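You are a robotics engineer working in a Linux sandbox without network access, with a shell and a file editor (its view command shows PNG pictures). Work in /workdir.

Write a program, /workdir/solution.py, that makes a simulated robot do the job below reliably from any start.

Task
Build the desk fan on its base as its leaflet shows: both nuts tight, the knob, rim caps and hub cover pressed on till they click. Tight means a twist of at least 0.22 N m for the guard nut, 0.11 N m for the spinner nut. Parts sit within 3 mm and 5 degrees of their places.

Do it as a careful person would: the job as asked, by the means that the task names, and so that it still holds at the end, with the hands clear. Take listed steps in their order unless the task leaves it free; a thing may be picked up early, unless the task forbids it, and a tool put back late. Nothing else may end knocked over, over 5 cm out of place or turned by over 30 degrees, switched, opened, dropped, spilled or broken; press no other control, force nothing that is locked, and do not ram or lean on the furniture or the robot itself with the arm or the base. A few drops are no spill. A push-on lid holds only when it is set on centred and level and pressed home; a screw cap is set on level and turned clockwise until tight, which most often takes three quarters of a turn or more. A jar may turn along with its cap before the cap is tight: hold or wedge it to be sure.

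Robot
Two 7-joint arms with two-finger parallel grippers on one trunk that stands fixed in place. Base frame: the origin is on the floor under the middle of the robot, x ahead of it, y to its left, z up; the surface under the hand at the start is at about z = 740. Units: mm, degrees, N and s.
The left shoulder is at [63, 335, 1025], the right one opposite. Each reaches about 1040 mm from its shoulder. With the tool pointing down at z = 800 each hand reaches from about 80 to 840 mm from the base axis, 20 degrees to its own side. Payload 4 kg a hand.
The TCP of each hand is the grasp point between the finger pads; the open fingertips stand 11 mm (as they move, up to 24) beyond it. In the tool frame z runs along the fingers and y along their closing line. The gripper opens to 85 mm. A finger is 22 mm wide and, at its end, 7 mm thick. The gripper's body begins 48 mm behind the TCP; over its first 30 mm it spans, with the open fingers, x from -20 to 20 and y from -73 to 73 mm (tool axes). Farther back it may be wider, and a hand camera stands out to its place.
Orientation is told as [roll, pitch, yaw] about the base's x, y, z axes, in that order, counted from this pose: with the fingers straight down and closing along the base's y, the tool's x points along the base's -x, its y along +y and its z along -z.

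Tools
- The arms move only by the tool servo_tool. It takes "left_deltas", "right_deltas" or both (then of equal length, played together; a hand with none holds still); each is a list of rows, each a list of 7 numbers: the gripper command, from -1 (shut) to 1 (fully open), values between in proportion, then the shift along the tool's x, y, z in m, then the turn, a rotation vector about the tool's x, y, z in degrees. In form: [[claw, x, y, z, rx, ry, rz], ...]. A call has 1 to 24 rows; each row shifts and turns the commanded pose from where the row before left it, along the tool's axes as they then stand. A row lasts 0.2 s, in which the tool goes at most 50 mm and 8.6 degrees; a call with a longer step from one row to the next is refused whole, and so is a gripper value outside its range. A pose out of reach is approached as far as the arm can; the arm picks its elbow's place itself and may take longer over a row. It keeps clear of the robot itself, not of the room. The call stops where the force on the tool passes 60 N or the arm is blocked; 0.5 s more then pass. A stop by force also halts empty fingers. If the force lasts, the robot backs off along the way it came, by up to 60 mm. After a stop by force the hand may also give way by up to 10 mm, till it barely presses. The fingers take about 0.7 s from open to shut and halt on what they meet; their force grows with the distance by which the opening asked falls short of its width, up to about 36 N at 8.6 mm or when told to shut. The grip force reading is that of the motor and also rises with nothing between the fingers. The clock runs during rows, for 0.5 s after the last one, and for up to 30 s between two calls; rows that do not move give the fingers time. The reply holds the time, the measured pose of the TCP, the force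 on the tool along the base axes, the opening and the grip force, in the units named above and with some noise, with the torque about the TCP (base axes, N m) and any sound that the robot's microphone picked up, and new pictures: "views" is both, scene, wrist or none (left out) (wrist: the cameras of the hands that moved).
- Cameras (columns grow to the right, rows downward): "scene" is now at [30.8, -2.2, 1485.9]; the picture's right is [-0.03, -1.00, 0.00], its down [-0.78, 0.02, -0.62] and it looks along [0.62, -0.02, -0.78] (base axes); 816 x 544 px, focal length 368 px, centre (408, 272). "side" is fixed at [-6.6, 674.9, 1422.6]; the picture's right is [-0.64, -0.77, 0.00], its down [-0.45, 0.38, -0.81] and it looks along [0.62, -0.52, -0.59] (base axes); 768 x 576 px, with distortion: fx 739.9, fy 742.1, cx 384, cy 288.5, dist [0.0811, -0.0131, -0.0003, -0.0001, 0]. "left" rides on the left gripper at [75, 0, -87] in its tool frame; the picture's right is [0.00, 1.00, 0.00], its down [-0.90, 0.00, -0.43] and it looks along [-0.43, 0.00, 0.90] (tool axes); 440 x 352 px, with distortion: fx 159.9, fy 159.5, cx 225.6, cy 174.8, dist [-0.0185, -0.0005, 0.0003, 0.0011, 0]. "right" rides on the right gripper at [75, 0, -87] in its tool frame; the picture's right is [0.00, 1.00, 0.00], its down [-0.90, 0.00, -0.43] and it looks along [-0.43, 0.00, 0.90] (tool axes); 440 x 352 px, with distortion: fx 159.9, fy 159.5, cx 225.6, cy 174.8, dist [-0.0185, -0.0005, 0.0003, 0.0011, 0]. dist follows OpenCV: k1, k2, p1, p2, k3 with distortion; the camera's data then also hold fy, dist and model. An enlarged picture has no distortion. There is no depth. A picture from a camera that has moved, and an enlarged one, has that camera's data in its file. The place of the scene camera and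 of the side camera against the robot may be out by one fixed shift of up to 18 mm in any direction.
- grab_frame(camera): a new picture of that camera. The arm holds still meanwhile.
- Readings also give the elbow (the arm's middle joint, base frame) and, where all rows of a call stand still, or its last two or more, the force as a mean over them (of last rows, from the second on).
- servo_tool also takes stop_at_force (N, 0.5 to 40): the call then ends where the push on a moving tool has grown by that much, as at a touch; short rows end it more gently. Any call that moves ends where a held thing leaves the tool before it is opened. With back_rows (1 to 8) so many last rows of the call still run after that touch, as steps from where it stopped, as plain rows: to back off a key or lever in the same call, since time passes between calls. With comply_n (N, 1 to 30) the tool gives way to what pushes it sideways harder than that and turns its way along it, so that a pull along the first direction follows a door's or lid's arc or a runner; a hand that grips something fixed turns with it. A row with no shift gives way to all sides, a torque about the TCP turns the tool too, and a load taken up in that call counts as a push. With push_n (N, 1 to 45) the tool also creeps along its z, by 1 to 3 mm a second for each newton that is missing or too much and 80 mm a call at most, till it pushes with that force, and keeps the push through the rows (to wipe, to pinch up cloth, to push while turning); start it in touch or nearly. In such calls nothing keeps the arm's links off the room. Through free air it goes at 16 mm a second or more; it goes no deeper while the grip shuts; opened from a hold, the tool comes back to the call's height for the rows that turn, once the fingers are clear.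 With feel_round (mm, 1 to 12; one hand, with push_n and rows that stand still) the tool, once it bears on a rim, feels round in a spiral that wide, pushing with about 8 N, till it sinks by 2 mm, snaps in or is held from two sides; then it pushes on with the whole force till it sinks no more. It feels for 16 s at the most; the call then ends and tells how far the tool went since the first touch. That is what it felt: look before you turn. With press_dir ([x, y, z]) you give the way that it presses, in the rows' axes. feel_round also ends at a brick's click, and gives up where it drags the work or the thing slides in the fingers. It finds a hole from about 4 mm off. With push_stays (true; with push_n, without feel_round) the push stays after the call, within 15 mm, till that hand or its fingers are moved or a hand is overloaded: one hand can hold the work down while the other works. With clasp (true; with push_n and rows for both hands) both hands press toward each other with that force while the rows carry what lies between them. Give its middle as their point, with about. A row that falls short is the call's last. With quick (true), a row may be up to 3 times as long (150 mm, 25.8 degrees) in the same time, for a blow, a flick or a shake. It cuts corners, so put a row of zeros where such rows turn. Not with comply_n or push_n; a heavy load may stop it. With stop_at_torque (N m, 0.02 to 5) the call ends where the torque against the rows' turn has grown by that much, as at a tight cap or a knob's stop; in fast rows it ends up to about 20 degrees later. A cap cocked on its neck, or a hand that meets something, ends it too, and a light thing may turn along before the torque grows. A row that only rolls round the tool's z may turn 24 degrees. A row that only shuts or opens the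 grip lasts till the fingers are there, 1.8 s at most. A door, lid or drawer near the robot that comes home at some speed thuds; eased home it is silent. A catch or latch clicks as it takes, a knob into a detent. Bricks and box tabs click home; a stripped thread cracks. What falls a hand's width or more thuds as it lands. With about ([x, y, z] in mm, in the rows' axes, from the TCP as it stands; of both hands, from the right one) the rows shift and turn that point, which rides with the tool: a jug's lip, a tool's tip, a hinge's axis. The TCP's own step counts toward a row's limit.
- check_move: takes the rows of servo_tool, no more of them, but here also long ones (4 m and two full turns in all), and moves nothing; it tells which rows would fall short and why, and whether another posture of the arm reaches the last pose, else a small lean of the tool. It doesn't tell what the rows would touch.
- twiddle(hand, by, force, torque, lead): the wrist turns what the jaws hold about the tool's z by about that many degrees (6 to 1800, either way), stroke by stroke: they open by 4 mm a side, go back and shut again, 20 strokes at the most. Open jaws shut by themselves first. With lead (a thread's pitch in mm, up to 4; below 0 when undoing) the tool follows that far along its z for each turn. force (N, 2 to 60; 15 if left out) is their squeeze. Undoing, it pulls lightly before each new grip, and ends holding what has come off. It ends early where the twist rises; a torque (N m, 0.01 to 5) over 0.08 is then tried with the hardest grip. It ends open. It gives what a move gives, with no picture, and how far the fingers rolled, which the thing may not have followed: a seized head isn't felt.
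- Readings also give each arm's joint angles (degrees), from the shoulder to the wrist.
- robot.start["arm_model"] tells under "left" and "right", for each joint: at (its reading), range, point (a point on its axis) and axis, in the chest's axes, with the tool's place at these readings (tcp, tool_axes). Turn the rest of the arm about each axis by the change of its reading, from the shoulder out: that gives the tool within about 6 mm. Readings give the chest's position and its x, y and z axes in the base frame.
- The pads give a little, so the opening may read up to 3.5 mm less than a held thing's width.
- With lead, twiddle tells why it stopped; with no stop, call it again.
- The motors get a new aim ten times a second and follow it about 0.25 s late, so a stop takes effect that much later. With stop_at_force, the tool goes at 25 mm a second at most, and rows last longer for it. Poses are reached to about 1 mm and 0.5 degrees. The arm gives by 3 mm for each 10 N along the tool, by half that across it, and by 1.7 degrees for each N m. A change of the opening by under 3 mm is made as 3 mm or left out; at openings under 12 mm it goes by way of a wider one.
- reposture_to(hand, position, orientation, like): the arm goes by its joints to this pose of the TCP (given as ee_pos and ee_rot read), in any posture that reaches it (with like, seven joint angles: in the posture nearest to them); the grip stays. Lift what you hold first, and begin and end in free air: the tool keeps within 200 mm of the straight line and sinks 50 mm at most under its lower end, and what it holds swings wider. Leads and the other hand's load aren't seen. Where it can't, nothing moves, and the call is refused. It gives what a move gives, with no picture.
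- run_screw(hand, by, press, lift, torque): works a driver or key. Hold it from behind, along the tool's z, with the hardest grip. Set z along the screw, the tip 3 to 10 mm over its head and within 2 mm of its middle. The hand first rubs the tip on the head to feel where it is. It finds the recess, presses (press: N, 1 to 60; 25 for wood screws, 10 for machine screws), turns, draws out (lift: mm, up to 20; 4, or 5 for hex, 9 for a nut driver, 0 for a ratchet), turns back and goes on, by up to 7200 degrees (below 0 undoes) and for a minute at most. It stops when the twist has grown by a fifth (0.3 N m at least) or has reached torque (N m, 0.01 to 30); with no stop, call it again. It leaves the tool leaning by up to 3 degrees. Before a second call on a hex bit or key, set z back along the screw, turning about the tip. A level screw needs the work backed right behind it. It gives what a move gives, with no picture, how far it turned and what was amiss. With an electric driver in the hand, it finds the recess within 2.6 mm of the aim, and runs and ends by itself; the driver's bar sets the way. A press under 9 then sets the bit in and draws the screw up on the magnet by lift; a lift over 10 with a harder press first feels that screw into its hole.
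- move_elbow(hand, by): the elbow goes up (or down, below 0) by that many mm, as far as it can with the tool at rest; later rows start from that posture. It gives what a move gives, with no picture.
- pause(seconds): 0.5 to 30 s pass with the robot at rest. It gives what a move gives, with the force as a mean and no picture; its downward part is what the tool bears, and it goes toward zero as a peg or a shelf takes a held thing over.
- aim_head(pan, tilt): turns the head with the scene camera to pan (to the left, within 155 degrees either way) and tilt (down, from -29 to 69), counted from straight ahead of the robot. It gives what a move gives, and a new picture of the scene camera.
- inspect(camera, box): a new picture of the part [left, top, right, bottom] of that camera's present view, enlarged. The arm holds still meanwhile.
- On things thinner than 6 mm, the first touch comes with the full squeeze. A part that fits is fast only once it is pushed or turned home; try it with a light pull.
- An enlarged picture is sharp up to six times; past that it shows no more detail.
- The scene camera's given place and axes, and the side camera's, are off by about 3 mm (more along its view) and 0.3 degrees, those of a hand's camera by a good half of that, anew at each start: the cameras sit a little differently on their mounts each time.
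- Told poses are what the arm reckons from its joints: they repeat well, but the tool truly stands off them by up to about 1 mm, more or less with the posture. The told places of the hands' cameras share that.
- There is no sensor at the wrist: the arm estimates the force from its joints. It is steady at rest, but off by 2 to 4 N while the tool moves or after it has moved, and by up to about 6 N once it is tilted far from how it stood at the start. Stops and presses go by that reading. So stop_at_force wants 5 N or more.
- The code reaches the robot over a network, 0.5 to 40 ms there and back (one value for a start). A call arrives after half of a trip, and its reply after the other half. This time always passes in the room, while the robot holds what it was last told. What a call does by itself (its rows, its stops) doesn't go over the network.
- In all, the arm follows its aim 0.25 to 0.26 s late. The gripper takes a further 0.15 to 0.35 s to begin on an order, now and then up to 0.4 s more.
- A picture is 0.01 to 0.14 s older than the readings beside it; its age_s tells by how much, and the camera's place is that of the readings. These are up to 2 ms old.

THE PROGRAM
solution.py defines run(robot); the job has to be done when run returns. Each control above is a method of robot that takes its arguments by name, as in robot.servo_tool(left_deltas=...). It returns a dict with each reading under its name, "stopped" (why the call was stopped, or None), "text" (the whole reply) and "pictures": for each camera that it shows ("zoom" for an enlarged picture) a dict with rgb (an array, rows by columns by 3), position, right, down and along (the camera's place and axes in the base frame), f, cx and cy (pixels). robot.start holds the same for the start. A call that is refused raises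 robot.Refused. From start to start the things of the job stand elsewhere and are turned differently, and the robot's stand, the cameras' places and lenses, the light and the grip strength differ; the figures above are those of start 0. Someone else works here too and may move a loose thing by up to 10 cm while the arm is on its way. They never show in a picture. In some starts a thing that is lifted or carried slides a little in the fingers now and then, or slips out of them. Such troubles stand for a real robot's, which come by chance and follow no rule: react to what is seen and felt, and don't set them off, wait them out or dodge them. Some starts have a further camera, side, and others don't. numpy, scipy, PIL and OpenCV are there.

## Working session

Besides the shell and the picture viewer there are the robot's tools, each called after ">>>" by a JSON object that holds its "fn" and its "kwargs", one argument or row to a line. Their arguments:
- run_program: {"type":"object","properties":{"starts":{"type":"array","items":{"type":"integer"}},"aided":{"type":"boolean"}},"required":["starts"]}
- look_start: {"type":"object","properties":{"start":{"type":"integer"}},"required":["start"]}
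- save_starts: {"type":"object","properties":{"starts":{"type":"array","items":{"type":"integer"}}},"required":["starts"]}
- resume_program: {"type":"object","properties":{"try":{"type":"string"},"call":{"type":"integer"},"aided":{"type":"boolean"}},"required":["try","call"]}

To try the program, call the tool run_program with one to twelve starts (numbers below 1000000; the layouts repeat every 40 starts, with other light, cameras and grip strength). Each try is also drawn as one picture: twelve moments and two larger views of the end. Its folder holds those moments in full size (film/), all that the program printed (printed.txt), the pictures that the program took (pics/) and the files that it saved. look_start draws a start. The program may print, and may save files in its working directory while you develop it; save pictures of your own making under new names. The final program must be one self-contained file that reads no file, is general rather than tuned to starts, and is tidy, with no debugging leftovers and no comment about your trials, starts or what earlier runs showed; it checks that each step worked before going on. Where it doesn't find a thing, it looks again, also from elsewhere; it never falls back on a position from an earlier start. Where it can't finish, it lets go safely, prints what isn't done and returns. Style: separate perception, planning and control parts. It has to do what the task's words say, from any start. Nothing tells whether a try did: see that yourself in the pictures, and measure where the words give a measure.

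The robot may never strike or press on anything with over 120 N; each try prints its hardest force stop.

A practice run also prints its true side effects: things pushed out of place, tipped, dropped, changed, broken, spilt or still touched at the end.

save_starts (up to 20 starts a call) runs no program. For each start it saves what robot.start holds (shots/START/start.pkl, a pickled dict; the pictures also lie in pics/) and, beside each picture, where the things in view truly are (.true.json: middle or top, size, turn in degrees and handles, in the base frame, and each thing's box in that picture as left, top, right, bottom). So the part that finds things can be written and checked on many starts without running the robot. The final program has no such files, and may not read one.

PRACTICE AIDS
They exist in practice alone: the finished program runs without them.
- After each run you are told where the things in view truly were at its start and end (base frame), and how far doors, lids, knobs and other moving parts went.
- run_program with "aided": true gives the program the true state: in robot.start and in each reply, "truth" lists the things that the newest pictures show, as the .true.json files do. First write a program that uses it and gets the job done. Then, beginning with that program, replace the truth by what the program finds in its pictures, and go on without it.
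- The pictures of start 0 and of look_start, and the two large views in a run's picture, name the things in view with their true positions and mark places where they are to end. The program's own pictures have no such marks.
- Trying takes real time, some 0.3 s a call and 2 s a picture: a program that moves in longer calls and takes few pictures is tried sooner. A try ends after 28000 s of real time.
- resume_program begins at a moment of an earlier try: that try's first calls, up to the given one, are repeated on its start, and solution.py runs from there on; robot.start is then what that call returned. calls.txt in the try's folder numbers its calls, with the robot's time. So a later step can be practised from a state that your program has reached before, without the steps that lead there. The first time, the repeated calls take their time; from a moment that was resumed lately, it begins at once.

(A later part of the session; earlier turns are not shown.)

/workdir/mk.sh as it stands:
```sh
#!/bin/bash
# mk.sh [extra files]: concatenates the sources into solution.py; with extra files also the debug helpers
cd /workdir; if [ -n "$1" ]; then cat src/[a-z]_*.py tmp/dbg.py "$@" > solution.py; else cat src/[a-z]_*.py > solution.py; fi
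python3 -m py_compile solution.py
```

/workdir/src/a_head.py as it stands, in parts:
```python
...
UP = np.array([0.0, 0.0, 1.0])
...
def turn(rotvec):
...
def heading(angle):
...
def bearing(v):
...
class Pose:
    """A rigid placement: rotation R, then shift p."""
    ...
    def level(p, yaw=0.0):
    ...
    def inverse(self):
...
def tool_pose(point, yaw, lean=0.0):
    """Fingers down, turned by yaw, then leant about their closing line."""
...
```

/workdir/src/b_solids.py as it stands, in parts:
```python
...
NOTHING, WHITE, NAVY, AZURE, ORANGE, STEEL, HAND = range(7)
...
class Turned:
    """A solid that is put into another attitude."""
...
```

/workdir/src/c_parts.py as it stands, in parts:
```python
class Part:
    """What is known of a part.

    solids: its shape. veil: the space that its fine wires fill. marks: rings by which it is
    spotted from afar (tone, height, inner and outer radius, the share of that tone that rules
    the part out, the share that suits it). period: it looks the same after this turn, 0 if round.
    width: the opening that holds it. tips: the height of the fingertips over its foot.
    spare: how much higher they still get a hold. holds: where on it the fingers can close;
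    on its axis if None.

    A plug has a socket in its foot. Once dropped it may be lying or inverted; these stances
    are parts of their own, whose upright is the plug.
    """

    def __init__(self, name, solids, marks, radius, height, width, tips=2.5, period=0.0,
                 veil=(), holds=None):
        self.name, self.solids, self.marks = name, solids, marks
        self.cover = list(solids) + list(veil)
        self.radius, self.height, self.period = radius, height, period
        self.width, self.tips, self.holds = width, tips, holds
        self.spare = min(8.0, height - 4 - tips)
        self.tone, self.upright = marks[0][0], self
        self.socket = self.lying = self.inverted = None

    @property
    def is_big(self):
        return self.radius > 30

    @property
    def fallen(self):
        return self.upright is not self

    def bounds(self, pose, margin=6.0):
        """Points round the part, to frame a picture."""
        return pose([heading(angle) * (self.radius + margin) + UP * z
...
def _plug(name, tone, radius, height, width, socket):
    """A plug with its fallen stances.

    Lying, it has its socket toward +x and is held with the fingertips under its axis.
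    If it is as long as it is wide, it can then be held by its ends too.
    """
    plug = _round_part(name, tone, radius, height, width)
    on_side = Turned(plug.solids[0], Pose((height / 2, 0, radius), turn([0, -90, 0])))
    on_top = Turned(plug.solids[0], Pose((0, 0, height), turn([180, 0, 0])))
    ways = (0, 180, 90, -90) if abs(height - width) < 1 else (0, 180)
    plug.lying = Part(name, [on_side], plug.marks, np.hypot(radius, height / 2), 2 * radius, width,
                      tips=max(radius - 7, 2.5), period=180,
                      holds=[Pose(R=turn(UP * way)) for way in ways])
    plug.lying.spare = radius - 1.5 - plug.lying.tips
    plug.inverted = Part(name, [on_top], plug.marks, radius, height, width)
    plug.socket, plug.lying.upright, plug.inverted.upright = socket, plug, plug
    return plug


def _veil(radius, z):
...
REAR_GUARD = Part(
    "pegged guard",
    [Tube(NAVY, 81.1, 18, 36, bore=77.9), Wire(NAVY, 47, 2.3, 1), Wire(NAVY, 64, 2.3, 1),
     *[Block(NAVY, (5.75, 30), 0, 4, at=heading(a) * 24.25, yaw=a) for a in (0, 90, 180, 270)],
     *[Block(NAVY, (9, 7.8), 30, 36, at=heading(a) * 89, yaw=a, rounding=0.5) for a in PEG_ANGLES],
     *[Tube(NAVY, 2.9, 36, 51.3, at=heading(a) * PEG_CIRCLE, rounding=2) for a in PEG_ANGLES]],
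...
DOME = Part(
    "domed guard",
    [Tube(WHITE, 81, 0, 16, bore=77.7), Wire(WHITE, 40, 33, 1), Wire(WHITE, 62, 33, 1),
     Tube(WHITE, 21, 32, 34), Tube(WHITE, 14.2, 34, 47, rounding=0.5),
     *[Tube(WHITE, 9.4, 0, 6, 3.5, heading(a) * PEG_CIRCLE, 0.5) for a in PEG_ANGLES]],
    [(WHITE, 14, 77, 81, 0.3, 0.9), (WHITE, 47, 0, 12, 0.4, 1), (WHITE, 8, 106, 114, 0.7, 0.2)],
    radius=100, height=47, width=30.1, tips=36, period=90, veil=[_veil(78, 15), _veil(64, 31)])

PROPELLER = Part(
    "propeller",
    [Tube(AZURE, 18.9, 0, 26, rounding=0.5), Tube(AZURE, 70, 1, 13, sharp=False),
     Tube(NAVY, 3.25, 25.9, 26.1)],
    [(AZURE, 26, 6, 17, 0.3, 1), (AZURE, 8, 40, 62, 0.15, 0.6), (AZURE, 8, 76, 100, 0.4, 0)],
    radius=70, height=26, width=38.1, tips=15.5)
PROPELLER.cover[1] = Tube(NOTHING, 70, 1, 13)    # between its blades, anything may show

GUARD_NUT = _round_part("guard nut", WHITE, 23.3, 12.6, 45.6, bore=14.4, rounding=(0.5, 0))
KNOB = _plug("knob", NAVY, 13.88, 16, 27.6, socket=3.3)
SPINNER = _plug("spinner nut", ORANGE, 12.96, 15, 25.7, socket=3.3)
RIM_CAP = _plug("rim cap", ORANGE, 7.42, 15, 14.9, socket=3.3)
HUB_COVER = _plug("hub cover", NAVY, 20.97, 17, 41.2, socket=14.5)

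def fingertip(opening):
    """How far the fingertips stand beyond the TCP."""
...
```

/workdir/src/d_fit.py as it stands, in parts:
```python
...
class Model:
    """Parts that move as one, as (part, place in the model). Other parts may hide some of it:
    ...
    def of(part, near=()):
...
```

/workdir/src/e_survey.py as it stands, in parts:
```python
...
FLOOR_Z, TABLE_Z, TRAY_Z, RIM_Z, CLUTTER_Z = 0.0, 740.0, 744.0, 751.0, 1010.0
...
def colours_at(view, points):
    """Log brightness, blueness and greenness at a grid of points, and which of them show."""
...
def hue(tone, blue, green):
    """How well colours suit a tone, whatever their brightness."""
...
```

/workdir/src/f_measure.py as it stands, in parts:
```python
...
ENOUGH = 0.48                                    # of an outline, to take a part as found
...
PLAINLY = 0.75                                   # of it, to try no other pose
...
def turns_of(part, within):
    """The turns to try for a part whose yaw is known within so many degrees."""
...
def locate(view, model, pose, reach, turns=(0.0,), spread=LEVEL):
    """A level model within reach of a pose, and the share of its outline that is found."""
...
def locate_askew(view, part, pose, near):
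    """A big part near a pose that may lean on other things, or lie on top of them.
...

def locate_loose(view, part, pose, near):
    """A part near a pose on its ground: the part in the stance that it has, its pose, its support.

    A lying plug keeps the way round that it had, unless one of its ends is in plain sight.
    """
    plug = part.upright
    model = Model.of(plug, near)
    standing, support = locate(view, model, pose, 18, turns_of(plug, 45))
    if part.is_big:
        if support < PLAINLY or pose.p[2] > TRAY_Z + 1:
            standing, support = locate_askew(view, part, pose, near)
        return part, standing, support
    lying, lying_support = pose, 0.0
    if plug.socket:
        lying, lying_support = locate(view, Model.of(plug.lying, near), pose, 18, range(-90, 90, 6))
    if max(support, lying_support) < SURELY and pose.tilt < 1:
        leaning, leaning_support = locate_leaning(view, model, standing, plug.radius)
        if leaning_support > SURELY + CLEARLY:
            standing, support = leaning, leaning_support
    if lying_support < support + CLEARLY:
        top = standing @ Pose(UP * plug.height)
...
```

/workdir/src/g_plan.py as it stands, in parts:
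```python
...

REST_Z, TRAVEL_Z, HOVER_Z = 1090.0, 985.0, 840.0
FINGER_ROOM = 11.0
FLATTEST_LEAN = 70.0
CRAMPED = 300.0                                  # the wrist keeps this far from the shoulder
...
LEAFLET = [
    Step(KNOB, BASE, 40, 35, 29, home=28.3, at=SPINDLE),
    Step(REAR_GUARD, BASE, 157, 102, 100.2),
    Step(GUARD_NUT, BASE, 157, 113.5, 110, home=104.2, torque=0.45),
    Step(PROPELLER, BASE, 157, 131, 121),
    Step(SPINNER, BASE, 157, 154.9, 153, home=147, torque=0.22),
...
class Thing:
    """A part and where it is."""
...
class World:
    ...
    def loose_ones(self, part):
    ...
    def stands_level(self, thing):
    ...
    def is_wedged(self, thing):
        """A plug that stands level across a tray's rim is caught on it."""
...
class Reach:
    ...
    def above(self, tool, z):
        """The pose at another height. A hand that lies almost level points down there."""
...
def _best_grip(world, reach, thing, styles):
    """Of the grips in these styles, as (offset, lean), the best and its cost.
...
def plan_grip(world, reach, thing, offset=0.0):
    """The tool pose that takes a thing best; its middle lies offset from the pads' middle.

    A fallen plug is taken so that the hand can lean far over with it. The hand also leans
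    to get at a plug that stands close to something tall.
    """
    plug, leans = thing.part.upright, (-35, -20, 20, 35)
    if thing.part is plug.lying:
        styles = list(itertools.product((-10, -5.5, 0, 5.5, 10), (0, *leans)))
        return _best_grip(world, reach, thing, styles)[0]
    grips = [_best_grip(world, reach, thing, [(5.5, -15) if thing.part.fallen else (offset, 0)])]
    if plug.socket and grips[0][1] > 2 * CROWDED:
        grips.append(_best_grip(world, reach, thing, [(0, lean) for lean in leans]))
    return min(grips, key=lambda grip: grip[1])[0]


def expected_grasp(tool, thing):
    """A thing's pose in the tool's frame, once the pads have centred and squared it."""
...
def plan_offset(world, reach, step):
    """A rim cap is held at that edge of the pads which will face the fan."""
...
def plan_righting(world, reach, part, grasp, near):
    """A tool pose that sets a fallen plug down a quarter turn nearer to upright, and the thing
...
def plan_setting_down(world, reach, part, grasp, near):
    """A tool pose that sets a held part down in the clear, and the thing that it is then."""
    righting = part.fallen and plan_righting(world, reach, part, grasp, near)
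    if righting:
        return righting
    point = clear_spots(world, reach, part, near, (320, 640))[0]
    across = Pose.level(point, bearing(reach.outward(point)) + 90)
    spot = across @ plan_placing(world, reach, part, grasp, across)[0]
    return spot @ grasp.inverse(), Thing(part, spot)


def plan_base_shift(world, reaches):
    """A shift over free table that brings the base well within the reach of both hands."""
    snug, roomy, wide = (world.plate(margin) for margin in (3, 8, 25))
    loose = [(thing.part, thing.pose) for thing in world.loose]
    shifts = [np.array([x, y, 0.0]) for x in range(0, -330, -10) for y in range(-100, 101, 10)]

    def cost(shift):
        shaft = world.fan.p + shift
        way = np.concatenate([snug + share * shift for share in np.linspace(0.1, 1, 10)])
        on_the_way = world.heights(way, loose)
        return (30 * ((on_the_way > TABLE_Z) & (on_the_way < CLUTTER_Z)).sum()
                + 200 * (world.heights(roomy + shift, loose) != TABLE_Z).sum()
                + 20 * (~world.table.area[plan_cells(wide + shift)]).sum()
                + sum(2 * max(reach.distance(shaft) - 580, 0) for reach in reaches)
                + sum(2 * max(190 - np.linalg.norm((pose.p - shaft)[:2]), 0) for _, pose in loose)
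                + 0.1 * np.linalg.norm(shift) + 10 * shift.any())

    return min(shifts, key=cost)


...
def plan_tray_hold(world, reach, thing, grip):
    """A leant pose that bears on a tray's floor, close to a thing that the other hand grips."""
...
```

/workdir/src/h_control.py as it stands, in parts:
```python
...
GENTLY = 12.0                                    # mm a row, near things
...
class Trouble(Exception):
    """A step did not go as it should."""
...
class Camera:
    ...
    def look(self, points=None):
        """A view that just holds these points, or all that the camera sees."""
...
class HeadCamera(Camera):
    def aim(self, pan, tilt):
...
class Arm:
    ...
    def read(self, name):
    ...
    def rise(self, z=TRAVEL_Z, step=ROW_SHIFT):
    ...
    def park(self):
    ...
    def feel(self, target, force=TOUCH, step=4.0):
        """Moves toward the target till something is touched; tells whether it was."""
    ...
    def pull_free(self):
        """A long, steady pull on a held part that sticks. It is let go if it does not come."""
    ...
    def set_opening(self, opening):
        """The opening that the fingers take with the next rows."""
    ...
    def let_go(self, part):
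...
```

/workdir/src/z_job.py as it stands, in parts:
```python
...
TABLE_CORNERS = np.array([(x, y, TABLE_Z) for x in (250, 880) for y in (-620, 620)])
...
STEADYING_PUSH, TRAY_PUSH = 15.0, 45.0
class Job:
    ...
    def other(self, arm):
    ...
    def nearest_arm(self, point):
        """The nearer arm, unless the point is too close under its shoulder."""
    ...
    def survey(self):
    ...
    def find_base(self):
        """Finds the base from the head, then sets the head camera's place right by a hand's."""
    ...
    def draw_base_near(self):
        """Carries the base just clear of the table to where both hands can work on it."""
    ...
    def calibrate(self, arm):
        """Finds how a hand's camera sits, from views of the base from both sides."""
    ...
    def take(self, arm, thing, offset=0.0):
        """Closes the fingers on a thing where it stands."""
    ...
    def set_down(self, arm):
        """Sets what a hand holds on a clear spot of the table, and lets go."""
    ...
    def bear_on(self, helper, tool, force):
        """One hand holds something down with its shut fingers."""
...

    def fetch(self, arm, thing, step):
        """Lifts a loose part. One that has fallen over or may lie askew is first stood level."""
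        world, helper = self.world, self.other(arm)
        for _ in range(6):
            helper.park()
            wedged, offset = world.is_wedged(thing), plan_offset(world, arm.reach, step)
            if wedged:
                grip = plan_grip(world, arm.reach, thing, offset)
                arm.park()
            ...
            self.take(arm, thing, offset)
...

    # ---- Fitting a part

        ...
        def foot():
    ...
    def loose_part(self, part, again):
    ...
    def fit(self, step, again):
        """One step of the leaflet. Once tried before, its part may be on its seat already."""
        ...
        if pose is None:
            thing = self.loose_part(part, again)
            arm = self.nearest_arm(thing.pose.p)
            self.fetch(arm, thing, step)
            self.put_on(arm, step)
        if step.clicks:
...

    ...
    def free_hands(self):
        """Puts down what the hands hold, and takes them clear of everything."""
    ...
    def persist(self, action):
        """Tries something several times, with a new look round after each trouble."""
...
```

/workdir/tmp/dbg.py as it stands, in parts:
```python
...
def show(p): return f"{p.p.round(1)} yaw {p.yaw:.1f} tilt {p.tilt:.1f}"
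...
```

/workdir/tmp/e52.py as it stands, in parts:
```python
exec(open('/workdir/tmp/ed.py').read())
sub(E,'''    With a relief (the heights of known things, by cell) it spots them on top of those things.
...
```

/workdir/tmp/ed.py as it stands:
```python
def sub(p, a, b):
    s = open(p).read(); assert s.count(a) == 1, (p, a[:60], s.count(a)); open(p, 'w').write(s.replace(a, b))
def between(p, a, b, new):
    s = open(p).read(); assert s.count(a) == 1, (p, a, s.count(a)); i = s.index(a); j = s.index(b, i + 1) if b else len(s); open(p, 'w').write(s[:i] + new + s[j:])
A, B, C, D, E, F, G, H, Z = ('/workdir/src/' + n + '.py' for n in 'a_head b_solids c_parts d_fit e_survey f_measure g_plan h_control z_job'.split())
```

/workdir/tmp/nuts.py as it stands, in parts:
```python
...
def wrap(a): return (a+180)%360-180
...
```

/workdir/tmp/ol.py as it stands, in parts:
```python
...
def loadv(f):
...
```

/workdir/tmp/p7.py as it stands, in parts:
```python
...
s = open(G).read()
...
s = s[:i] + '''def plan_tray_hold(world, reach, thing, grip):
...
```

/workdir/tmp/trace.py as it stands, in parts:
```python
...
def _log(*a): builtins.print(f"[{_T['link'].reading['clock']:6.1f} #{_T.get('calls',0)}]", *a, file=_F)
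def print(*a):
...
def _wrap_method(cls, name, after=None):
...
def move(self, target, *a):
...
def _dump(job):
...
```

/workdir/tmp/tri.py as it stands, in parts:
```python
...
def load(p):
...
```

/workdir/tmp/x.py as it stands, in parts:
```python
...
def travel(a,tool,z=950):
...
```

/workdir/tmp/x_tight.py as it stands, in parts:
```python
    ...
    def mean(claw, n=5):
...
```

```bash
cd /workdir; cat > tmp/e53.py <<'E'
exec(open('/workdir/tmp/ed.py').read())
sub(C, '''    A plug has a socket in its foot. Once dropped it may be lying or inverted; these stances
    are parts of their own, whose upright is the plug.
''', '''    A dropped part may be inverted. A plug, which has a socket in its foot, may also be lying.
    These stances are parts of their own, whose upright is the part.
''')
sub(C, '''        self.socket = self.lying = self.inverted = None

''', '''        self.socket = self.lying = self.inverted = None
        self.flip = Pose(UP * height, turn([180, 0, 0]))

    def add_inverted(self, **grip):
        """Gives the part its upside-down stance, which is held in the given way."""
        solids, cover = ([Turned(solid, self.flip) for solid in group]
                         for group in (self.solids, self.cover))
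        marks = [(tone, self.height - z, *ring) for tone, z, *ring in self.marks]
        self.inverted = Part(self.name, solids, marks, self.radius, self.height, **grip)
        self.inverted.cover, self.inverted.upright = cover, self

''')
sub(C, '''    on_top = Turned(plug.solids[0], Pose((0, 0, height), turn([180, 0, 0])))
''', '')
sub(C, '''    plug.inverted = Part(name, [on_top], plug.marks, radius, height, width)
    plug.socket, plug.lying.upright, plug.inverted.upright = socket, plug, plug
''', '''    plug.socket, plug.lying.upright = socket, plug
    plug.add_inverted(width=width)
''')
sub(C, '''veil=[_veil(78, 15), _veil(64, 31)])
''', '''veil=[_veil(78, 15), _veil(64, 31)])
DOME.add_inverted(width=4.7, tips=34, period=90, holds=REAR_GUARD.holds)
''')
sub(C, '''anything may show
''', '''anything may show
PROPELLER.add_inverted(width=38.1, tips=21, period=120,
                       holds=[Pose.level((0, 0, 0), yaw) for yaw in range(30, 360, 60)])
BLADE = np.array([(x, y, 0.21 * y) for x, y in ((23, -13.6), (37, -26.6), (61.7, -29), (70, -10),
                                                (70, 10), (61.7, 29), (37, 26.6), (23, 13.6))])
BLADE_HEIGHTS = {PROPELLER: 8.2, PROPELLER.inverted: 17.8}
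''')
between(F, 'def locate_loose(', '    lying, lying_support = pose, 0.0', '''def locate_blades(view, hub):
    """The propeller's stance, and its pose with the turn and lean that only its blades show."""
    edge, middle = np.linspace(BLADE[:-1], BLADE[1:], 4).reshape(-1, 3), BLADE.mean(0)
    yaws = np.arange(-60, 300, 2)
    bands = [np.array([Pose.level((0, 0, 0), yaw)(middle + scale * (edge - middle))
                       for yaw in yaws]) for scale in (0.93, 1.07)]
    leans = [np.zeros(3)] + [heading(way) * a for a in (6, 12, 18) for way in range(0, 360, 30)]
    top, fits = Pose(UP * PROPELLER.height), []
    for (stance, z), lean in itertools.product(BLADE_HEIGHTS.items(), leans):
        pose = hub @ top @ Pose(R=turn(lean)) @ top.inverse()
        inside, outside = (hue(AZURE, *colours_at(view, pose(band + UP * z))[1:3])
                           for band in bands)
        match = (inside - outside).mean(1).reshape(3, -1).mean(0)
        fits.append((stance, pose @ Pose(R=turn(UP * yaws[match.argmax()])), match.max()))
    return max(fits, key=lambda fit: fit[2])


def locate_big(view, part, pose, near):
    """A guard or the propeller near a pose: the stance that it has, its pose, its support."""
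    found, support = locate(view, Model.of(part, near), pose, 18, turns_of(part, 45))
    if support < PLAINLY or pose.p[2] > TRAY_Z + 1:
        found, support = locate_askew(view, part, pose, near)
    if part is PROPELLER:
        stance, found, match = locate_blades(view, found)
        return stance, found, min(support, 1.5 * match)
    fits = [(part, found, support)]
    if support < PLAINLY and part.inverted:
        fits.append((part.inverted, *locate_askew(view, part.inverted, pose, near)))
    return max(fits, key=lambda fit: fit[2])


def locate_loose(view, part, pose, near):
    """A part near a pose on its ground: the part in the stance that it has, its pose, its support.

    A lying plug keeps the way round that it had, unless one of its ends is in plain sight.
    """
    if part.is_big:
        return locate_big(view, part.upright, pose, near)
    plug = part.upright
    model = Model.of(plug, near)
    standing, support = locate(view, model, pose, 18)
''')
sub(G, '''REST_Z, TRAVEL_Z, HOVER_Z = 1090.0, 985.0, 840.0
''', '''REST_Z, TRAVEL_Z, HOVER_Z = 1090.0, 985.0, 840.0
MEETING_POINT = np.array([480.0, 0.0, REST_Z])   # where one hand gives a part to the other
''')
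sub(G, '''    grips = [_best_grip(world, reach, thing, [(5.5, -15) if thing.part.fallen else (offset, 0)])]
''', '''    style = (5.5, -15) if plug.socket and thing.part.fallen else (offset, 0)
    grips = [_best_grip(world, reach, thing, [style])]
''')
sub(G, '''    righting = part.fallen and plan_righting(world, reach, part, grasp, near)
''', '''    righting = part.fallen and not part.is_big and plan_righting(world, reach, part, grasp, near)
''')
sub(G, '''def plan_base_shift(''', '''def plan_handover(reach, part, grasp):
    """Two level tool poses that face each other: this arm offers an inverted part, and the
    other one takes it by its top."""
    side, upright = np.sign(reach.shoulder[1]), part.upright
    offer = tool_pose(MEETING_POINT, 90 * side, 90)
    askew = np.cross((offer @ grasp).R[:, 2], [0, side, 0])
    offer = Pose(offer.p, turn(np.degrees(askew)) @ offer.R)
    height = upright.tips + upright.spare / 2 + fingertip(upright.width)
    return offer, tool_pose((offer @ grasp @ part.flip)(UP * height), -90 * side, 90)


def plan_base_shift(''')
between(Z, '    def fetch(self', '    # ---- Fitting a part', '''    def turn_over(self, giver, taker):
        """Passes an inverted part to the other hand, which then holds it by its top."""
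        stance, part, back = giver.held, giver.held.upright, Pose(-UP * 70)
        offer, grip = plan_handover(giver.reach, stance, giver.grasp)
        giver.travel(giver.reach.above(offer, REST_Z))
        giver.move(offer)
        taker.set_opening(part.width + 2 * FINGER_ROOM)
        taker.move(grip @ back)
        taker.feel(grip)
        taker.grip(0)
        got_it = taker.holds(part)
        if got_it:
            thing = Thing(part, giver.pose @ giver.grasp @ stance.flip)
            taker.held, taker.grasp = part, expected_grasp(taker.pose, thing)
        leaving, held = (giver, stance) if got_it else (taker, part)
        leaving.let_go(held)
        leaving.move(leaving.aim @ back, GENTLY)
        leaving.park()
        if not got_it:
            raise Trouble(f"the other hand did not get the {part.name}")

    def fetch(self, thing, step):
        """Lifts a loose part, and gives the arm that holds it.

        One that has fallen over or may lie askew is first stood level.
        """
        world, arm = self.world, self.nearest_arm(thing.pose.p)
        for _ in range(6):
            helper = self.other(arm)
            helper.park()
            wedged, offset = world.is_wedged(thing), plan_offset(world, arm.reach, step)
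            if wedged:
                grip = plan_grip(world, arm.reach, thing, offset)
                arm.park()
                self.bear_on(helper, plan_tray_hold(world, helper.reach, thing, grip), TRAY_PUSH)
            self.take(arm, thing, offset)
            if wedged:
                arm.pull_free()
            world.loose.remove(thing)
            self.clicks_before, self.presses = self.link.clicks, 0
            arm.rise(max(HOVER_Z, arm.aim.p[2] + 60), GENTLY)
            helper.park()
            if world.stands_level(thing):
                return arm
            if thing.part.fallen and thing.part.is_big:
                self.turn_over(arm, helper)
                arm = helper
            thing = self.set_down(arm)
        raise Trouble(f"the {step.part.name} does not stand level")

''')
sub(Z, '''            thing = self.loose_part(part, again)
            arm = self.nearest_arm(thing.pose.p)
            self.fetch(arm, thing, step)
''', '''            arm = self.fetch(self.loose_part(part, again), step)
''')
E
python3 tmp/e53.py; cat > tmp/flip.py <<'E'

# ---- test: turn the propeller and the dome upside down first (development only)
_wrap_method(Job, 'turn_over', lambda s, r, a, b: _log('   turned over', b.side, b.pose.p, b.opening, b.read('joint angles').round(), 'grasp', b.grasp.p))
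_wrap_method(Arm, 'feel', lambda s, r, t, *a: s.lean > 80 and _log('   felt', s.side, r, s.pose.p - t.p, s.read('wrist_force'), s.read('joint angles').round()))
def _flip(job, part):
    thing = job.world.loose_ones(part)[0]; arm = job.nearest_arm(thing.pose.p); other = job.other(arm); other.park()
    job.take(arm, thing); job.world.loose.remove(thing); arm.rise()
    side = np.sign(arm.reach.shoulder[1]); inv = part.inverted
    offer = tool_pose(MEETING_POINT, 90 * side, 90)
    if part is DOME:
        off = wrap(bearing((offer @ arm.grasp).R[[0, 2], 0]), 90); offer = Pose(offer.p, turn([0, off, 0]) @ offer.R)
    arm.travel(arm.reach.above(offer, REST_Z)); arm.move(offer); _log('offer', arm.read('joint angles').round())
    at = arm.pose @ arm.grasp @ part.flip
    hold = np.array([79.4, 0, 0]) if part is DOME else np.zeros(3)
    grip = tool_pose(at(UP * (inv.tips + 1 + fingertip(inv.width))) + hold, -90 * side, 90)
    other.set_opening(inv.width + 22); other.move(grip @ Pose(-UP * 70)); other.feel(grip); other.grip(0); _log('taken', other.opening)
    job.head.look(TABLE_CORNERS)
    other.held, other.grasp = inv, other.pose.inverse() @ at
    arm.let_go(part); arm.move(arm.aim @ Pose(-UP * 70), GENTLY); arm.park()
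    job.set_down(other); other.park(); job.world.loose.pop()
def run(robot):
    job = Job(robot); which = (PROPELLER, DOME)
    job.persist(lambda again: job.find_base()); job.persist(lambda again: job.draw_base_near())
    for arm in reversed(job.arms): job.persist(lambda again: job.calibrate(arm))
    for part in which:
        step = next(s for s in LEAFLET if s.part is part)
        try:
            _flip(job, part); _dump(job)
        except Trouble as t:
            print('flip failed', t); job.free_hands(); continue
        job.pending = lambda: []; job.survey()
        def go(again):
            arm = job.fetch(job.loose_part(part, True), step); job.set_down(arm); arm.park()
        try: job.persist(go); print('righted', part.name)
        except Trouble: pass
    job.free_hands()
E
./mk.sh tmp/trace.py tmp/flip.py; cat > tmp/b4.py <<'E'
exec(open('tmp/ol.py').read())
import time
bad=0
for f in sorted(glob.glob('runs/0[345]*/o*_locate_loose_propeller.pkl')):
    d=pickle.load(open(f,'rb'))
    t=[u for u in (d.get('truth') or []) if 'prop' in u['name']]
    if d['support']>ENOUGH and not ('start123' in f or '054_start0' in f):
        d=loadv(f); t0=time.time(); st,p,m=locate_blades(d['view'],d['fit'])
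        tt=t[0]['tilt'] if t else -1
        if m<0.6 or st.fallen!=(tt>90): print(f[5:22],tt,st.fallen,round(p.tilt),round(m,2))
print(time.time()-t0)
E
python3 tmp/b4.py
```

```text
055_start0/o045_l 15 False 29 0.17
055_start0/o082_l 11 False 12 0.6
055_start18/o039_ 0 False 5 0.51
058_start33/o054_ -1 True 0 0.9
058_start33/o055_ -1 True 0 0.82
058_start33/o089_ 0 True 22 0.29
058_start33/o106_ 0 True 21 0.23
058_start33/o107_ 0 True 23 0.25
058_start33/o117_ 0 True 24 0.25
058_start33/o119_ 0 False 5 0.42
0.06434321403503418
```

>>> {"fn": "run_program", "kwargs": {
  "starts": [0,2,11,35],
  "aided": true
}}

```text
start 0: the program crashed; ended at 39 s after 20 calls; force stops 0; side effects: dfan base is still touched; picture: runs/059_start0/film.png
truly, at the start (base frame, mm): desk fan base middle [599.0, 59.0, 818.0], turned -82.0 degrees; pegged fan guard middle [623.0, 307.0, 770.0], turned -82.0 degrees; fan propeller middle [545.0, -171.0, 757.0], turned -91.0 degrees; domed fan guard middle [640.0, -323.0, 767.0], turned -91.0 degrees; guard nut middle [657.0, 453.0, 750.0], turned -82.0 degrees; spinner nut middle [587.0, 443.0, 751.0], turned -82.0 degrees; rim cap middle [480.0, 371.0, 751.0], turned -82.0 degrees; rim cap middle [487.0, 322.0, 751.0], turned -82.0 degrees; rim cap middle [495.0, 273.0, 751.0], turned -82.0 degrees; rim cap middle [502.0, 223.0, 751.0], turned -82.0 degrees; hub cover middle [711.0, -127.0, 752.0], turned -105.0 degrees; fan speed knob middle [474.0, 429.0, 752.0], turned 113.0 degrees; fan nuts tray middle [587.0, 342.0, 745.0], turned -82.0 degrees; fan blade tray middle [599.0, -250.0, 745.0], turned -91.0 degrees; teal t-shirt middle [864.0, 193.0, 788.0], its own corners (two of the hem, then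 the upper outer ends) [[770.0, 184.0, 749.0], [874.0, 212.0, 746.0], [783.0, 64.0, 756.0], [795.0, 252.0, 745.0]], the middle of its top edge [974.0, 160.0, 749.0], 12% lying open; laundry tub middle [872.0, 170.0, 782.0], turned -90.0 degrees
truly, at the end (base frame, mm): desk fan base middle [479.0, 18.0, 819.0], turned -82.0 degrees; pegged fan guard middle [623.0, 307.0, 770.0], turned -82.0 degrees; fan propeller middle [545.0, -171.0, 757.0], turned -91.0 degrees; domed fan guard middle [640.0, -323.0, 767.0], turned -91.0 degrees; guard nut middle [657.0, 453.0, 750.0], turned -82.0 degrees; spinner nut middle [587.0, 443.0, 751.0], turned -82.0 degrees; rim cap middle [480.0, 371.0, 751.0], turned -82.0 degrees; rim cap middle [487.0, 322.0, 751.0], turned -82.0 degrees; rim cap middle [495.0, 273.0, 751.0], turned -82.0 degrees; rim cap middle [502.0, 223.0, 751.0], turned -82.0 degrees; hub cover middle [711.0, -127.0, 752.0], turned -105.0 degrees; fan speed knob middle [474.0, 429.0, 752.0], turned 113.0 degrees; fan blade tray middle [599.0, -250.0, 745.0], turned -91.0 degrees; fan nuts tray middle [587.0, 342.0, 745.0], turned -82.0 degrees; stock card middle [90.0, -567.0, 851.0], turned -176.0 degrees; teal t-shirt middle [864.0, 193.0, 788.0], its own corners (two of the hem, then the upper outer ends) [[770.0, 184.0, 749.0], [874.0, 212.0, 746.0], [783.0, 64.0, 756.0], [795.0, 252.0, 745.0]], the middle of its top edge [974.0, 160.0, 749.0], 12% lying open
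Traceback (most recent call last):
  File "solution.py", line 2481, in run
    job.persist(lambda again: job.find_base()); job.persist(lambda again: job.draw_base_near())
                                                ~~~~~~~~~~~^^^^^^^^^^^^^^^^^^^^^^^^^^^^^^^^^^^^
  File "solution.py", line 2287, in persist
    return action(attempt > 0)
  File "solution.py", line 2481, in <lambda>
    job.persist(lambda again: job.find_base()); job.persist(lambda again: job.draw_base_near())
                                                                          ~~~~~~~~~~~~~~~~~~^^
  File "solution.py", line 2390, in g
    r = f(self, *a, **k)
  File "solution.py", line 1932, in draw_base_near
    arm.feel(arm.aim.shifted(-UP * 10), step=2)
    ~~~~~~~~^^^^^^^^^^^^^^^^^^^^^^^^^^^^^^^^^^^
  File "solution.py", line 2391, in g
    if after: after(self, r, *a, **k)
              ~~~~~^^^^^^^^^^^^^^^^^^
TypeError: <lambda>() got an unexpected keyword argument 'step'

start 2: the program crashed; ended at 42 s after 21 calls; force stops 0; side effects: dfan base is still touched; picture: runs/059_start2/film.png
truly, at the start (base frame, mm): desk fan base middle [679.0, 25.0, 818.0], turned -97.0 degrees; pegged fan guard middle [691.0, 235.0, 770.0], turned -90.0 degrees; fan propeller middle [486.0, -182.0, 757.0], turned 36.0 degrees; domed fan guard middle [685.0, -359.0, 767.0], turned -91.0 degrees; guard nut middle [746.0, 375.0, 750.0], turned -90.0 degrees; spinner nut middle [676.0, 375.0, 751.0], turned -90.0 degrees; rim cap middle [559.0, 320.0, 751.0], turned -90.0 degrees; rim cap middle [559.0, 270.0, 751.0], turned -90.0 degrees; rim cap middle [559.0, 220.0, 751.0], turned -90.0 degrees; rim cap middle [559.0, 170.0, 751.0], turned -90.0 degrees; hub cover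 middle [554.0, -393.0, 752.0], turned -39.0 degrees; fan speed knob middle [586.0, 485.0, 748.0], turned 10.0 degrees; fan nuts tray middle [661.0, 275.0, 745.0], turned -90.0 degrees; fan blade tray middle [644.0, -286.0, 745.0], turned -91.0 degrees
truly, at the end (base frame, mm): desk fan base middle [418.0, 14.0, 819.0], turned -97.0 degrees; pegged fan guard middle [691.0, 235.0, 770.0], turned -90.0 degrees; fan propeller middle [486.0, -182.0, 757.0], turned 36.0 degrees; domed fan guard middle [685.0, -359.0, 767.0], turned -91.0 degrees; guard nut middle [746.0, 375.0, 750.0], turned -90.0 degrees; spinner nut middle [676.0, 375.0, 751.0], turned -90.0 degrees; rim cap middle [559.0, 320.0, 751.0], turned -90.0 degrees; rim cap middle [559.0, 270.0, 751.0], turned -90.0 degrees; rim cap middle [559.0, 220.0, 751.0], turned -90.0 degrees; rim cap middle [559.0, 170.0, 751.0], turned -90.0 degrees; hub cover middle [554.0, -393.0, 752.0], turned -39.0 degrees; fan speed knob middle [586.0, 485.0, 748.0], turned 10.0 degrees; fan nuts tray middle [661.0, 275.0, 745.0], turned -90.0 degrees; stock card middle [140.0, -617.0, 851.0], turned -176.0 degrees; fan blade tray middle [644.0, -286.0, 745.0], turned -91.0 degrees
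Traceback (most recent call last):
  File "solution.py", line 2481, in run
    job.persist(lambda again: job.find_base()); job.persist(lambda again: job.draw_base_near())
                                                ~~~~~~~~~~~^^^^^^^^^^^^^^^^^^^^^^^^^^^^^^^^^^^^
  File "solution.py", line 2287, in persist
    return action(attempt > 0)
  File "solution.py", line 2481, in <lambda>
    job.persist(lambda again: job.find_base()); job.persist(lambda again: job.draw_base_near())
                                                                          ~~~~~~~~~~~~~~~~~~^^
  File "solution.py", line 2390, in g
    r = f(self, *a, **k)
  File "solution.py", line 1932, in draw_base_near
    arm.feel(arm.aim.shifted(-UP * 10), step=2)
    ~~~~~~~~^^^^^^^^^^^^^^^^^^^^^^^^^^^^^^^^^^^
  File "solution.py", line 2391, in g
    if after: after(self, r, *a, **k)
              ~~~~~^^^^^^^^^^^^^^^^^^
TypeError: <lambda>() got an unexpected keyword argument 'step'

start 11: the program crashed; ended at 45 s after 22 calls; force stops 0; side effects: dfan base is still touched; picture: runs/059_start11/film.png
truly, at the start (base frame, mm): desk fan base middle [544.0, 84.0, 818.0], turned 84.0 degrees; pegged fan guard middle [610.0, 291.0, 770.0], turned -88.0 degrees; fan propeller middle [553.0, -154.0, 757.0], turned -89.0 degrees; domed fan guard middle [653.0, -301.0, 767.0], turned -89.0 degrees; guard nut middle [661.0, 433.0, 750.0], turned -88.0 degrees; spinner nut middle [591.0, 431.0, 751.0], turned -88.0 degrees; rim cap middle [476.0, 372.0, 751.0], turned -88.0 degrees; rim cap middle [477.0, 322.0, 751.0], turned -88.0 degrees; rim cap middle [479.0, 272.0, 751.0], turned -88.0 degrees; rim cap middle [480.0, 222.0, 751.0], turned -88.0 degrees; hub cover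 middle [510.0, -343.0, 752.0], turned -122.0 degrees; fan speed knob middle [524.0, 452.0, 752.0], turned 29.0 degrees; fan nuts tray middle [579.0, 330.0, 745.0], turned -88.0 degrees; fan blade tray middle [609.0, -230.0, 745.0], turned -89.0 degrees
truly, at the end (base frame, mm): desk fan base middle [515.0, 25.0, 819.0], turned 84.0 degrees; pegged fan guard middle [610.0, 291.0, 770.0], turned -88.0 degrees; fan propeller middle [553.0, -154.0, 757.0], turned -89.0 degrees; domed fan guard middle [653.0, -301.0, 767.0], turned -89.0 degrees; guard nut middle [661.0, 433.0, 750.0], turned -88.0 degrees; spinner nut middle [591.0, 431.0, 751.0], turned -88.0 degrees; rim cap middle [476.0, 372.0, 751.0], turned -88.0 degrees; rim cap middle [477.0, 322.0, 751.0], turned -88.0 degrees; rim cap middle [479.0, 272.0, 751.0], turned -88.0 degrees; rim cap middle [480.0, 222.0, 751.0], turned -88.0 degrees; hub cover middle [510.0, -343.0, 752.0], turned -122.0 degrees; fan speed knob middle [524.0, 452.0, 752.0], turned 29.0 degrees; fan blade tray middle [609.0, -230.0, 745.0], turned -89.0 degrees; fan nuts tray middle [579.0, 330.0, 745.0], turned -88.0 degrees; stock card middle [90.0, -567.0, 851.0], turned -176.0 degrees; teal t-shirt middle [864.0, 193.0, 788.0], its own corners (two of the hem, then the upper outer ends) [[770.0, 184.0, 749.0], [874.0, 212.0, 746.0], [783.0, 64.0, 756.0], [795.0, 252.0, 745.0]], the middle of its top edge [974.0, 160.0, 749.0], 12% lying open
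Traceback (most recent call last):
  File "solution.py", line 2481, in run
    job.persist(lambda again: job.find_base()); job.persist(lambda again: job.draw_base_near())
                                                ~~~~~~~~~~~^^^^^^^^^^^^^^^^^^^^^^^^^^^^^^^^^^^^
  File "solution.py", line 2287, in persist
    return action(attempt > 0)
  File "solution.py", line 2481, in <lambda>
    job.persist(lambda again: job.find_base()); job.persist(lambda again: job.draw_base_near())
                                                                          ~~~~~~~~~~~~~~~~~~^^
  File "solution.py", line 2390, in g
    r = f(self, *a, **k)
  File "solution.py", line 1932, in draw_base_near
    arm.feel(arm.aim.shifted(-UP * 10), step=2)
    ~~~~~~~~^^^^^^^^^^^^^^^^^^^^^^^^^^^^^^^^^^^
  File "solution.py", line 2391, in g
    if after: after(self, r, *a, **k)
              ~~~~~^^^^^^^^^^^^^^^^^^
TypeError: <lambda>() got an unexpected keyword argument 'step'

start 35: the program crashed; ended at 48 s after 25 calls; force stops 0; side effects: dfan base is still touched; picture: runs/059_start35/film.png
truly, at the start (base frame, mm): desk fan base middle [695.0, 17.0, 818.0], turned -88.0 degrees; pegged fan guard middle [703.0, 224.0, 770.0], turned -92.0 degrees; fan propeller middle [552.0, -184.0, 757.0], turned 48.0 degrees; domed fan guard middle [741.0, -362.0, 767.0], turned -94.0 degrees; guard nut middle [762.0, 362.0, 750.0], turned -92.0 degrees; spinner nut middle [692.0, 364.0, 751.0], turned -92.0 degrees; rim cap middle [574.0, 312.0, 751.0], turned -92.0 degrees; rim cap middle [572.0, 262.0, 751.0], turned -92.0 degrees; rim cap middle [571.0, 212.0, 751.0], turned -92.0 degrees; rim cap middle [569.0, 162.0, 751.0], turned -92.0 degrees; hub cover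 middle [811.0, -192.0, 752.0], turned -102.0 degrees; fan speed knob middle [647.0, 471.0, 748.0], turned -129.0 degrees; fan blade tray middle [704.0, -287.0, 745.0], turned -94.0 degrees; fan nuts tray middle [674.0, 264.0, 745.0], turned -92.0 degrees
truly, at the end (base frame, mm): desk fan base middle [630.0, 9.0, 818.0], turned -90.0 degrees; pegged fan guard middle [703.0, 224.0, 770.0], turned -92.0 degrees; fan propeller middle [552.0, -184.0, 757.0], turned 48.0 degrees; domed fan guard middle [741.0, -362.0, 767.0], turned -94.0 degrees; guard nut middle [762.0, 362.0, 750.0], turned -92.0 degrees; spinner nut middle [692.0, 364.0, 751.0], turned -92.0 degrees; rim cap middle [574.0, 312.0, 751.0], turned -92.0 degrees; rim cap middle [572.0, 262.0, 751.0], turned -92.0 degrees; rim cap middle [571.0, 212.0, 751.0], turned -92.0 degrees; rim cap middle [569.0, 162.0, 751.0], turned -92.0 degrees; hub cover middle [811.0, -192.0, 752.0], turned -102.0 degrees; fan speed knob middle [647.0, 471.0, 748.0], turned -129.0 degrees; fan nuts tray middle [674.0, 264.0, 745.0], turned -92.0 degrees; fan blade tray middle [704.0, -287.0, 745.0], turned -94.0 degrees; stock card middle [190.0, -617.0, 851.0], turned -176.0 degrees; teal t-shirt middle [964.0, 143.0, 788.0], its own corners (two of the hem, then the upper outer ends) [[870.0, 134.0, 749.0], [974.0, 162.0, 746.0], [883.0, 14.0, 756.0], [895.0, 202.0, 745.0]], the middle of its top edge [1074.0, 110.0, 749.0], 12% lying open
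Trouble: the left arm was stopped: stopped in row 8 (left hand): the held thing left the tool; the commanded p
Traceback (most recent call last):
  File "solution.py", line 2481, in run
    job.persist(lambda again: job.find_base()); job.persist(lambda again: job.draw_base_near())
                                                ~~~~~~~~~~~^^^^^^^^^^^^^^^^^^^^^^^^^^^^^^^^^^^^
  File "solution.py", line 2284, in persist
    self.free_hands()
    ~~~~~~~~~~~~~~~^^
  File "solution.py", line 2438, in _free_hands
    _dump(self); return _free(self)
                        ~~~~~^^^^^^
  File "solution.py", line 2390, in g
    r = f(self, *a, **k)
  File "solution.py", line 2270, in free_hands
    self.release(arm)
    ~~~~~~~~~~~~^^^^^
  File "solution.py", line 2257, in release
    arm.feel(arm.aim.shifted(-UP * 10), step=2)
    ~~~~~~~~^^^^^^^^^^^^^^^^^^^^^^^^^^^^^^^^^^^
  File "solution.py", line 2391, in g
    if after: after(self, r, *a, **k)
              ~~~~~^^^^^^^^^^^^^^^^^^
TypeError: <lambda>() got an unexpected keyword argument 'step'
```

```bash
cd /workdir; sed -i "s/lambda s, r, t, \*a: s.lean/lambda s, r, t, *a, **k: s.lean/" tmp/flip.py; ./mk.sh tmp/trace.py tmp/flip.py; tail -12 runs/059_start35/trace.txt | cut -c1-220
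```

```text
[  27.7 #13] take left base
[  34.6 #15]    (move repeated) left [696.2  35.8 985. ] [ 0.2  0.2 -0.2] [ 19.  59. -12.  23.   3.  92.  53.]
[  34.6 #16]    o003_locate_base [725.7  18.1 740. ] yaw -177.9 tilt 0.0 s 0.98 moved [-0.2 -0.4 -0. ] err [-0.3 -0.  -0. ] yaw 0.1 cpu 0.1
[  36.3 #18]    o004_locate_base [725.9  17.9 740. ] yaw -177.9 tilt 0.0 s 0.93 moved [ 0.2 -0.1 -0. ] err [-0.1 -0.1 -0. ] yaw 0.1 cpu 0.1
[  41.6 #20]    lowered left touch False at [-0.  -0.2 -0.1] F [ 0.1 -1.7  0.4] foot 
[  42.7 #21]    gripped [724.7  21.9 870.6] [  0.3  10.2 102.2] w 27.6 wrist -55 grasp [-19.1  -0.  129.3]
[  46.0 #23]    servo_tool left stopped in row 8 (left hand): the held thing left the tool; the commanded pose is now the   | p [659.4  15.2 884.7] F [-1.1 -1.1 -0.7] w 6.0
[  46.0 #23]    MOVE FAILED left [485.1  -7.4 879.8] [174.3  22.6   4.9] [ 19.  54. -13.  52.   3.  68.  51.] w 6.0
[  46.0 #23] >>> Trouble: the left arm was stopped: stopped in row 8 (left hand): the held thing left the tool; the commanded pose is now the measured one.
[  46.0 #23]    STATE 23
[  46.0 #23] free_hands
[  48.0 #25]    servo_tool left touch  | p [659.4  15.2 884.7] F [-0.4 -1.9  0.5] w 6.0
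```

>>> {"fn": "run_program", "kwargs": {
  "starts": [0,35],
  "aided": true
}}

```text
start 0: the program ran to its end; ended at 272 s after 139 calls; force stops 0; side effects: none; picture: runs/060_start0/film.png
truly, at the start (base frame, mm): desk fan base middle [599.0, 59.0, 818.0], turned -82.0 degrees; pegged fan guard middle [623.0, 307.0, 770.0], turned -82.0 degrees; fan propeller middle [545.0, -171.0, 757.0], turned -91.0 degrees; domed fan guard middle [640.0, -323.0, 767.0], turned -91.0 degrees; guard nut middle [657.0, 453.0, 750.0], turned -82.0 degrees; spinner nut middle [587.0, 443.0, 751.0], turned -82.0 degrees; rim cap middle [480.0, 371.0, 751.0], turned -82.0 degrees; rim cap middle [487.0, 322.0, 751.0], turned -82.0 degrees; rim cap middle [495.0, 273.0, 751.0], turned -82.0 degrees; rim cap middle [502.0, 223.0, 751.0], turned -82.0 degrees; hub cover middle [711.0, -127.0, 752.0], turned -105.0 degrees; fan speed knob middle [474.0, 429.0, 752.0], turned 113.0 degrees; fan nuts tray middle [587.0, 342.0, 745.0], turned -82.0 degrees; fan blade tray middle [599.0, -250.0, 745.0], turned -91.0 degrees; teal t-shirt middle [864.0, 193.0, 788.0], its own corners (two of the hem, then the upper outer ends) [[770.0, 184.0, 749.0], [874.0, 212.0, 746.0], [783.0, 64.0, 756.0], [795.0, 252.0, 745.0]], the middle of its top edge [974.0, 160.0, 749.0], 12% lying open; laundry tub middle [872.0, 170.0, 782.0], turned -90.0 degrees
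truly, at the end (base frame, mm): desk fan base middle [479.0, 19.0, 818.0], turned -82.0 degrees; pegged fan guard middle [623.0, 307.0, 770.0], turned -82.0 degrees; fan propeller middle [337.0, -147.0, 753.0], turned -115.0 degrees; domed fan guard middle [606.0, -265.0, 767.0], turned -91.0 degrees; guard nut middle [657.0, 453.0, 750.0], turned -82.0 degrees; spinner nut middle [587.0, 443.0, 751.0], turned -82.0 degrees; rim cap middle [480.0, 371.0, 751.0], turned -82.0 degrees; rim cap middle [487.0, 322.0, 751.0], turned -82.0 degrees; rim cap middle [495.0, 273.0, 751.0], turned -82.0 degrees; rim cap middle [502.0, 223.0, 751.0], turned -82.0 degrees; hub cover middle [711.0, -127.0, 752.0], turned -105.0 degrees; fan speed knob middle [474.0, 429.0, 752.0], turned 113.0 degrees; stock card middle [90.0, -567.0, 851.0], turned -176.0 degrees; fan nuts tray middle [587.0, 342.0, 745.0], turned -82.0 degrees
righted
flip failed

start 35: the program ran to its end; ended at 647 s after 214 calls; force stops 0; side effects: none; picture: runs/060_start35/film.png
truly, at the start (base frame, mm): desk fan base middle [695.0, 17.0, 818.0], turned -88.0 degrees; pegged fan guard middle [703.0, 224.0, 770.0], turned -92.0 degrees; fan propeller middle [552.0, -184.0, 757.0], turned 48.0 degrees; domed fan guard middle [741.0, -362.0, 767.0], turned -94.0 degrees; guard nut middle [762.0, 362.0, 750.0], turned -92.0 degrees; spinner nut middle [692.0, 364.0, 751.0], turned -92.0 degrees; rim cap middle [574.0, 312.0, 751.0], turned -92.0 degrees; rim cap middle [572.0, 262.0, 751.0], turned -92.0 degrees; rim cap middle [571.0, 212.0, 751.0], turned -92.0 degrees; rim cap middle [569.0, 162.0, 751.0], turned -92.0 degrees; hub cover middle [811.0, -192.0, 752.0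], turned -102.0 degrees; fan speed knob middle [647.0, 471.0, 748.0], turned -129.0 degrees; fan blade tray middle [704.0, -287.0, 745.0], turned -94.0 degrees; fan nuts tray middle [674.0, 264.0, 745.0], turned -92.0 degrees
truly, at the end (base frame, mm): desk fan base middle [455.0, -12.0, 818.0], turned -88.0 degrees; pegged fan guard middle [703.0, 224.0, 770.0], turned -92.0 degrees; fan propeller middle [494.0, 216.0, 754.0], turned 126.0 degrees; domed fan guard middle [699.0, -320.0, 767.0], turned -179.0 degrees; guard nut middle [762.0, 362.0, 750.0], turned -92.0 degrees; spinner nut middle [692.0, 364.0, 751.0], turned -92.0 degrees; rim cap middle [574.0, 312.0, 751.0], turned -92.0 degrees; rim cap middle [572.0, 262.0, 751.0], turned -92.0 degrees; rim cap middle [571.0, 212.0, 751.0], turned -92.0 degrees; rim cap middle [569.0, 162.0, 751.0], turned -92.0 degrees; hub cover middle [811.0, -192.0, 752.0], turned -102.0 degrees; fan speed knob middle [647.0, 471.0, 748.0], turned -129.0 degrees; stock card middle [190.0, -617.0, 851.0], turned -176.0 degrees
flip failed
Trouble: the domed guard is not where it was.
righted
```

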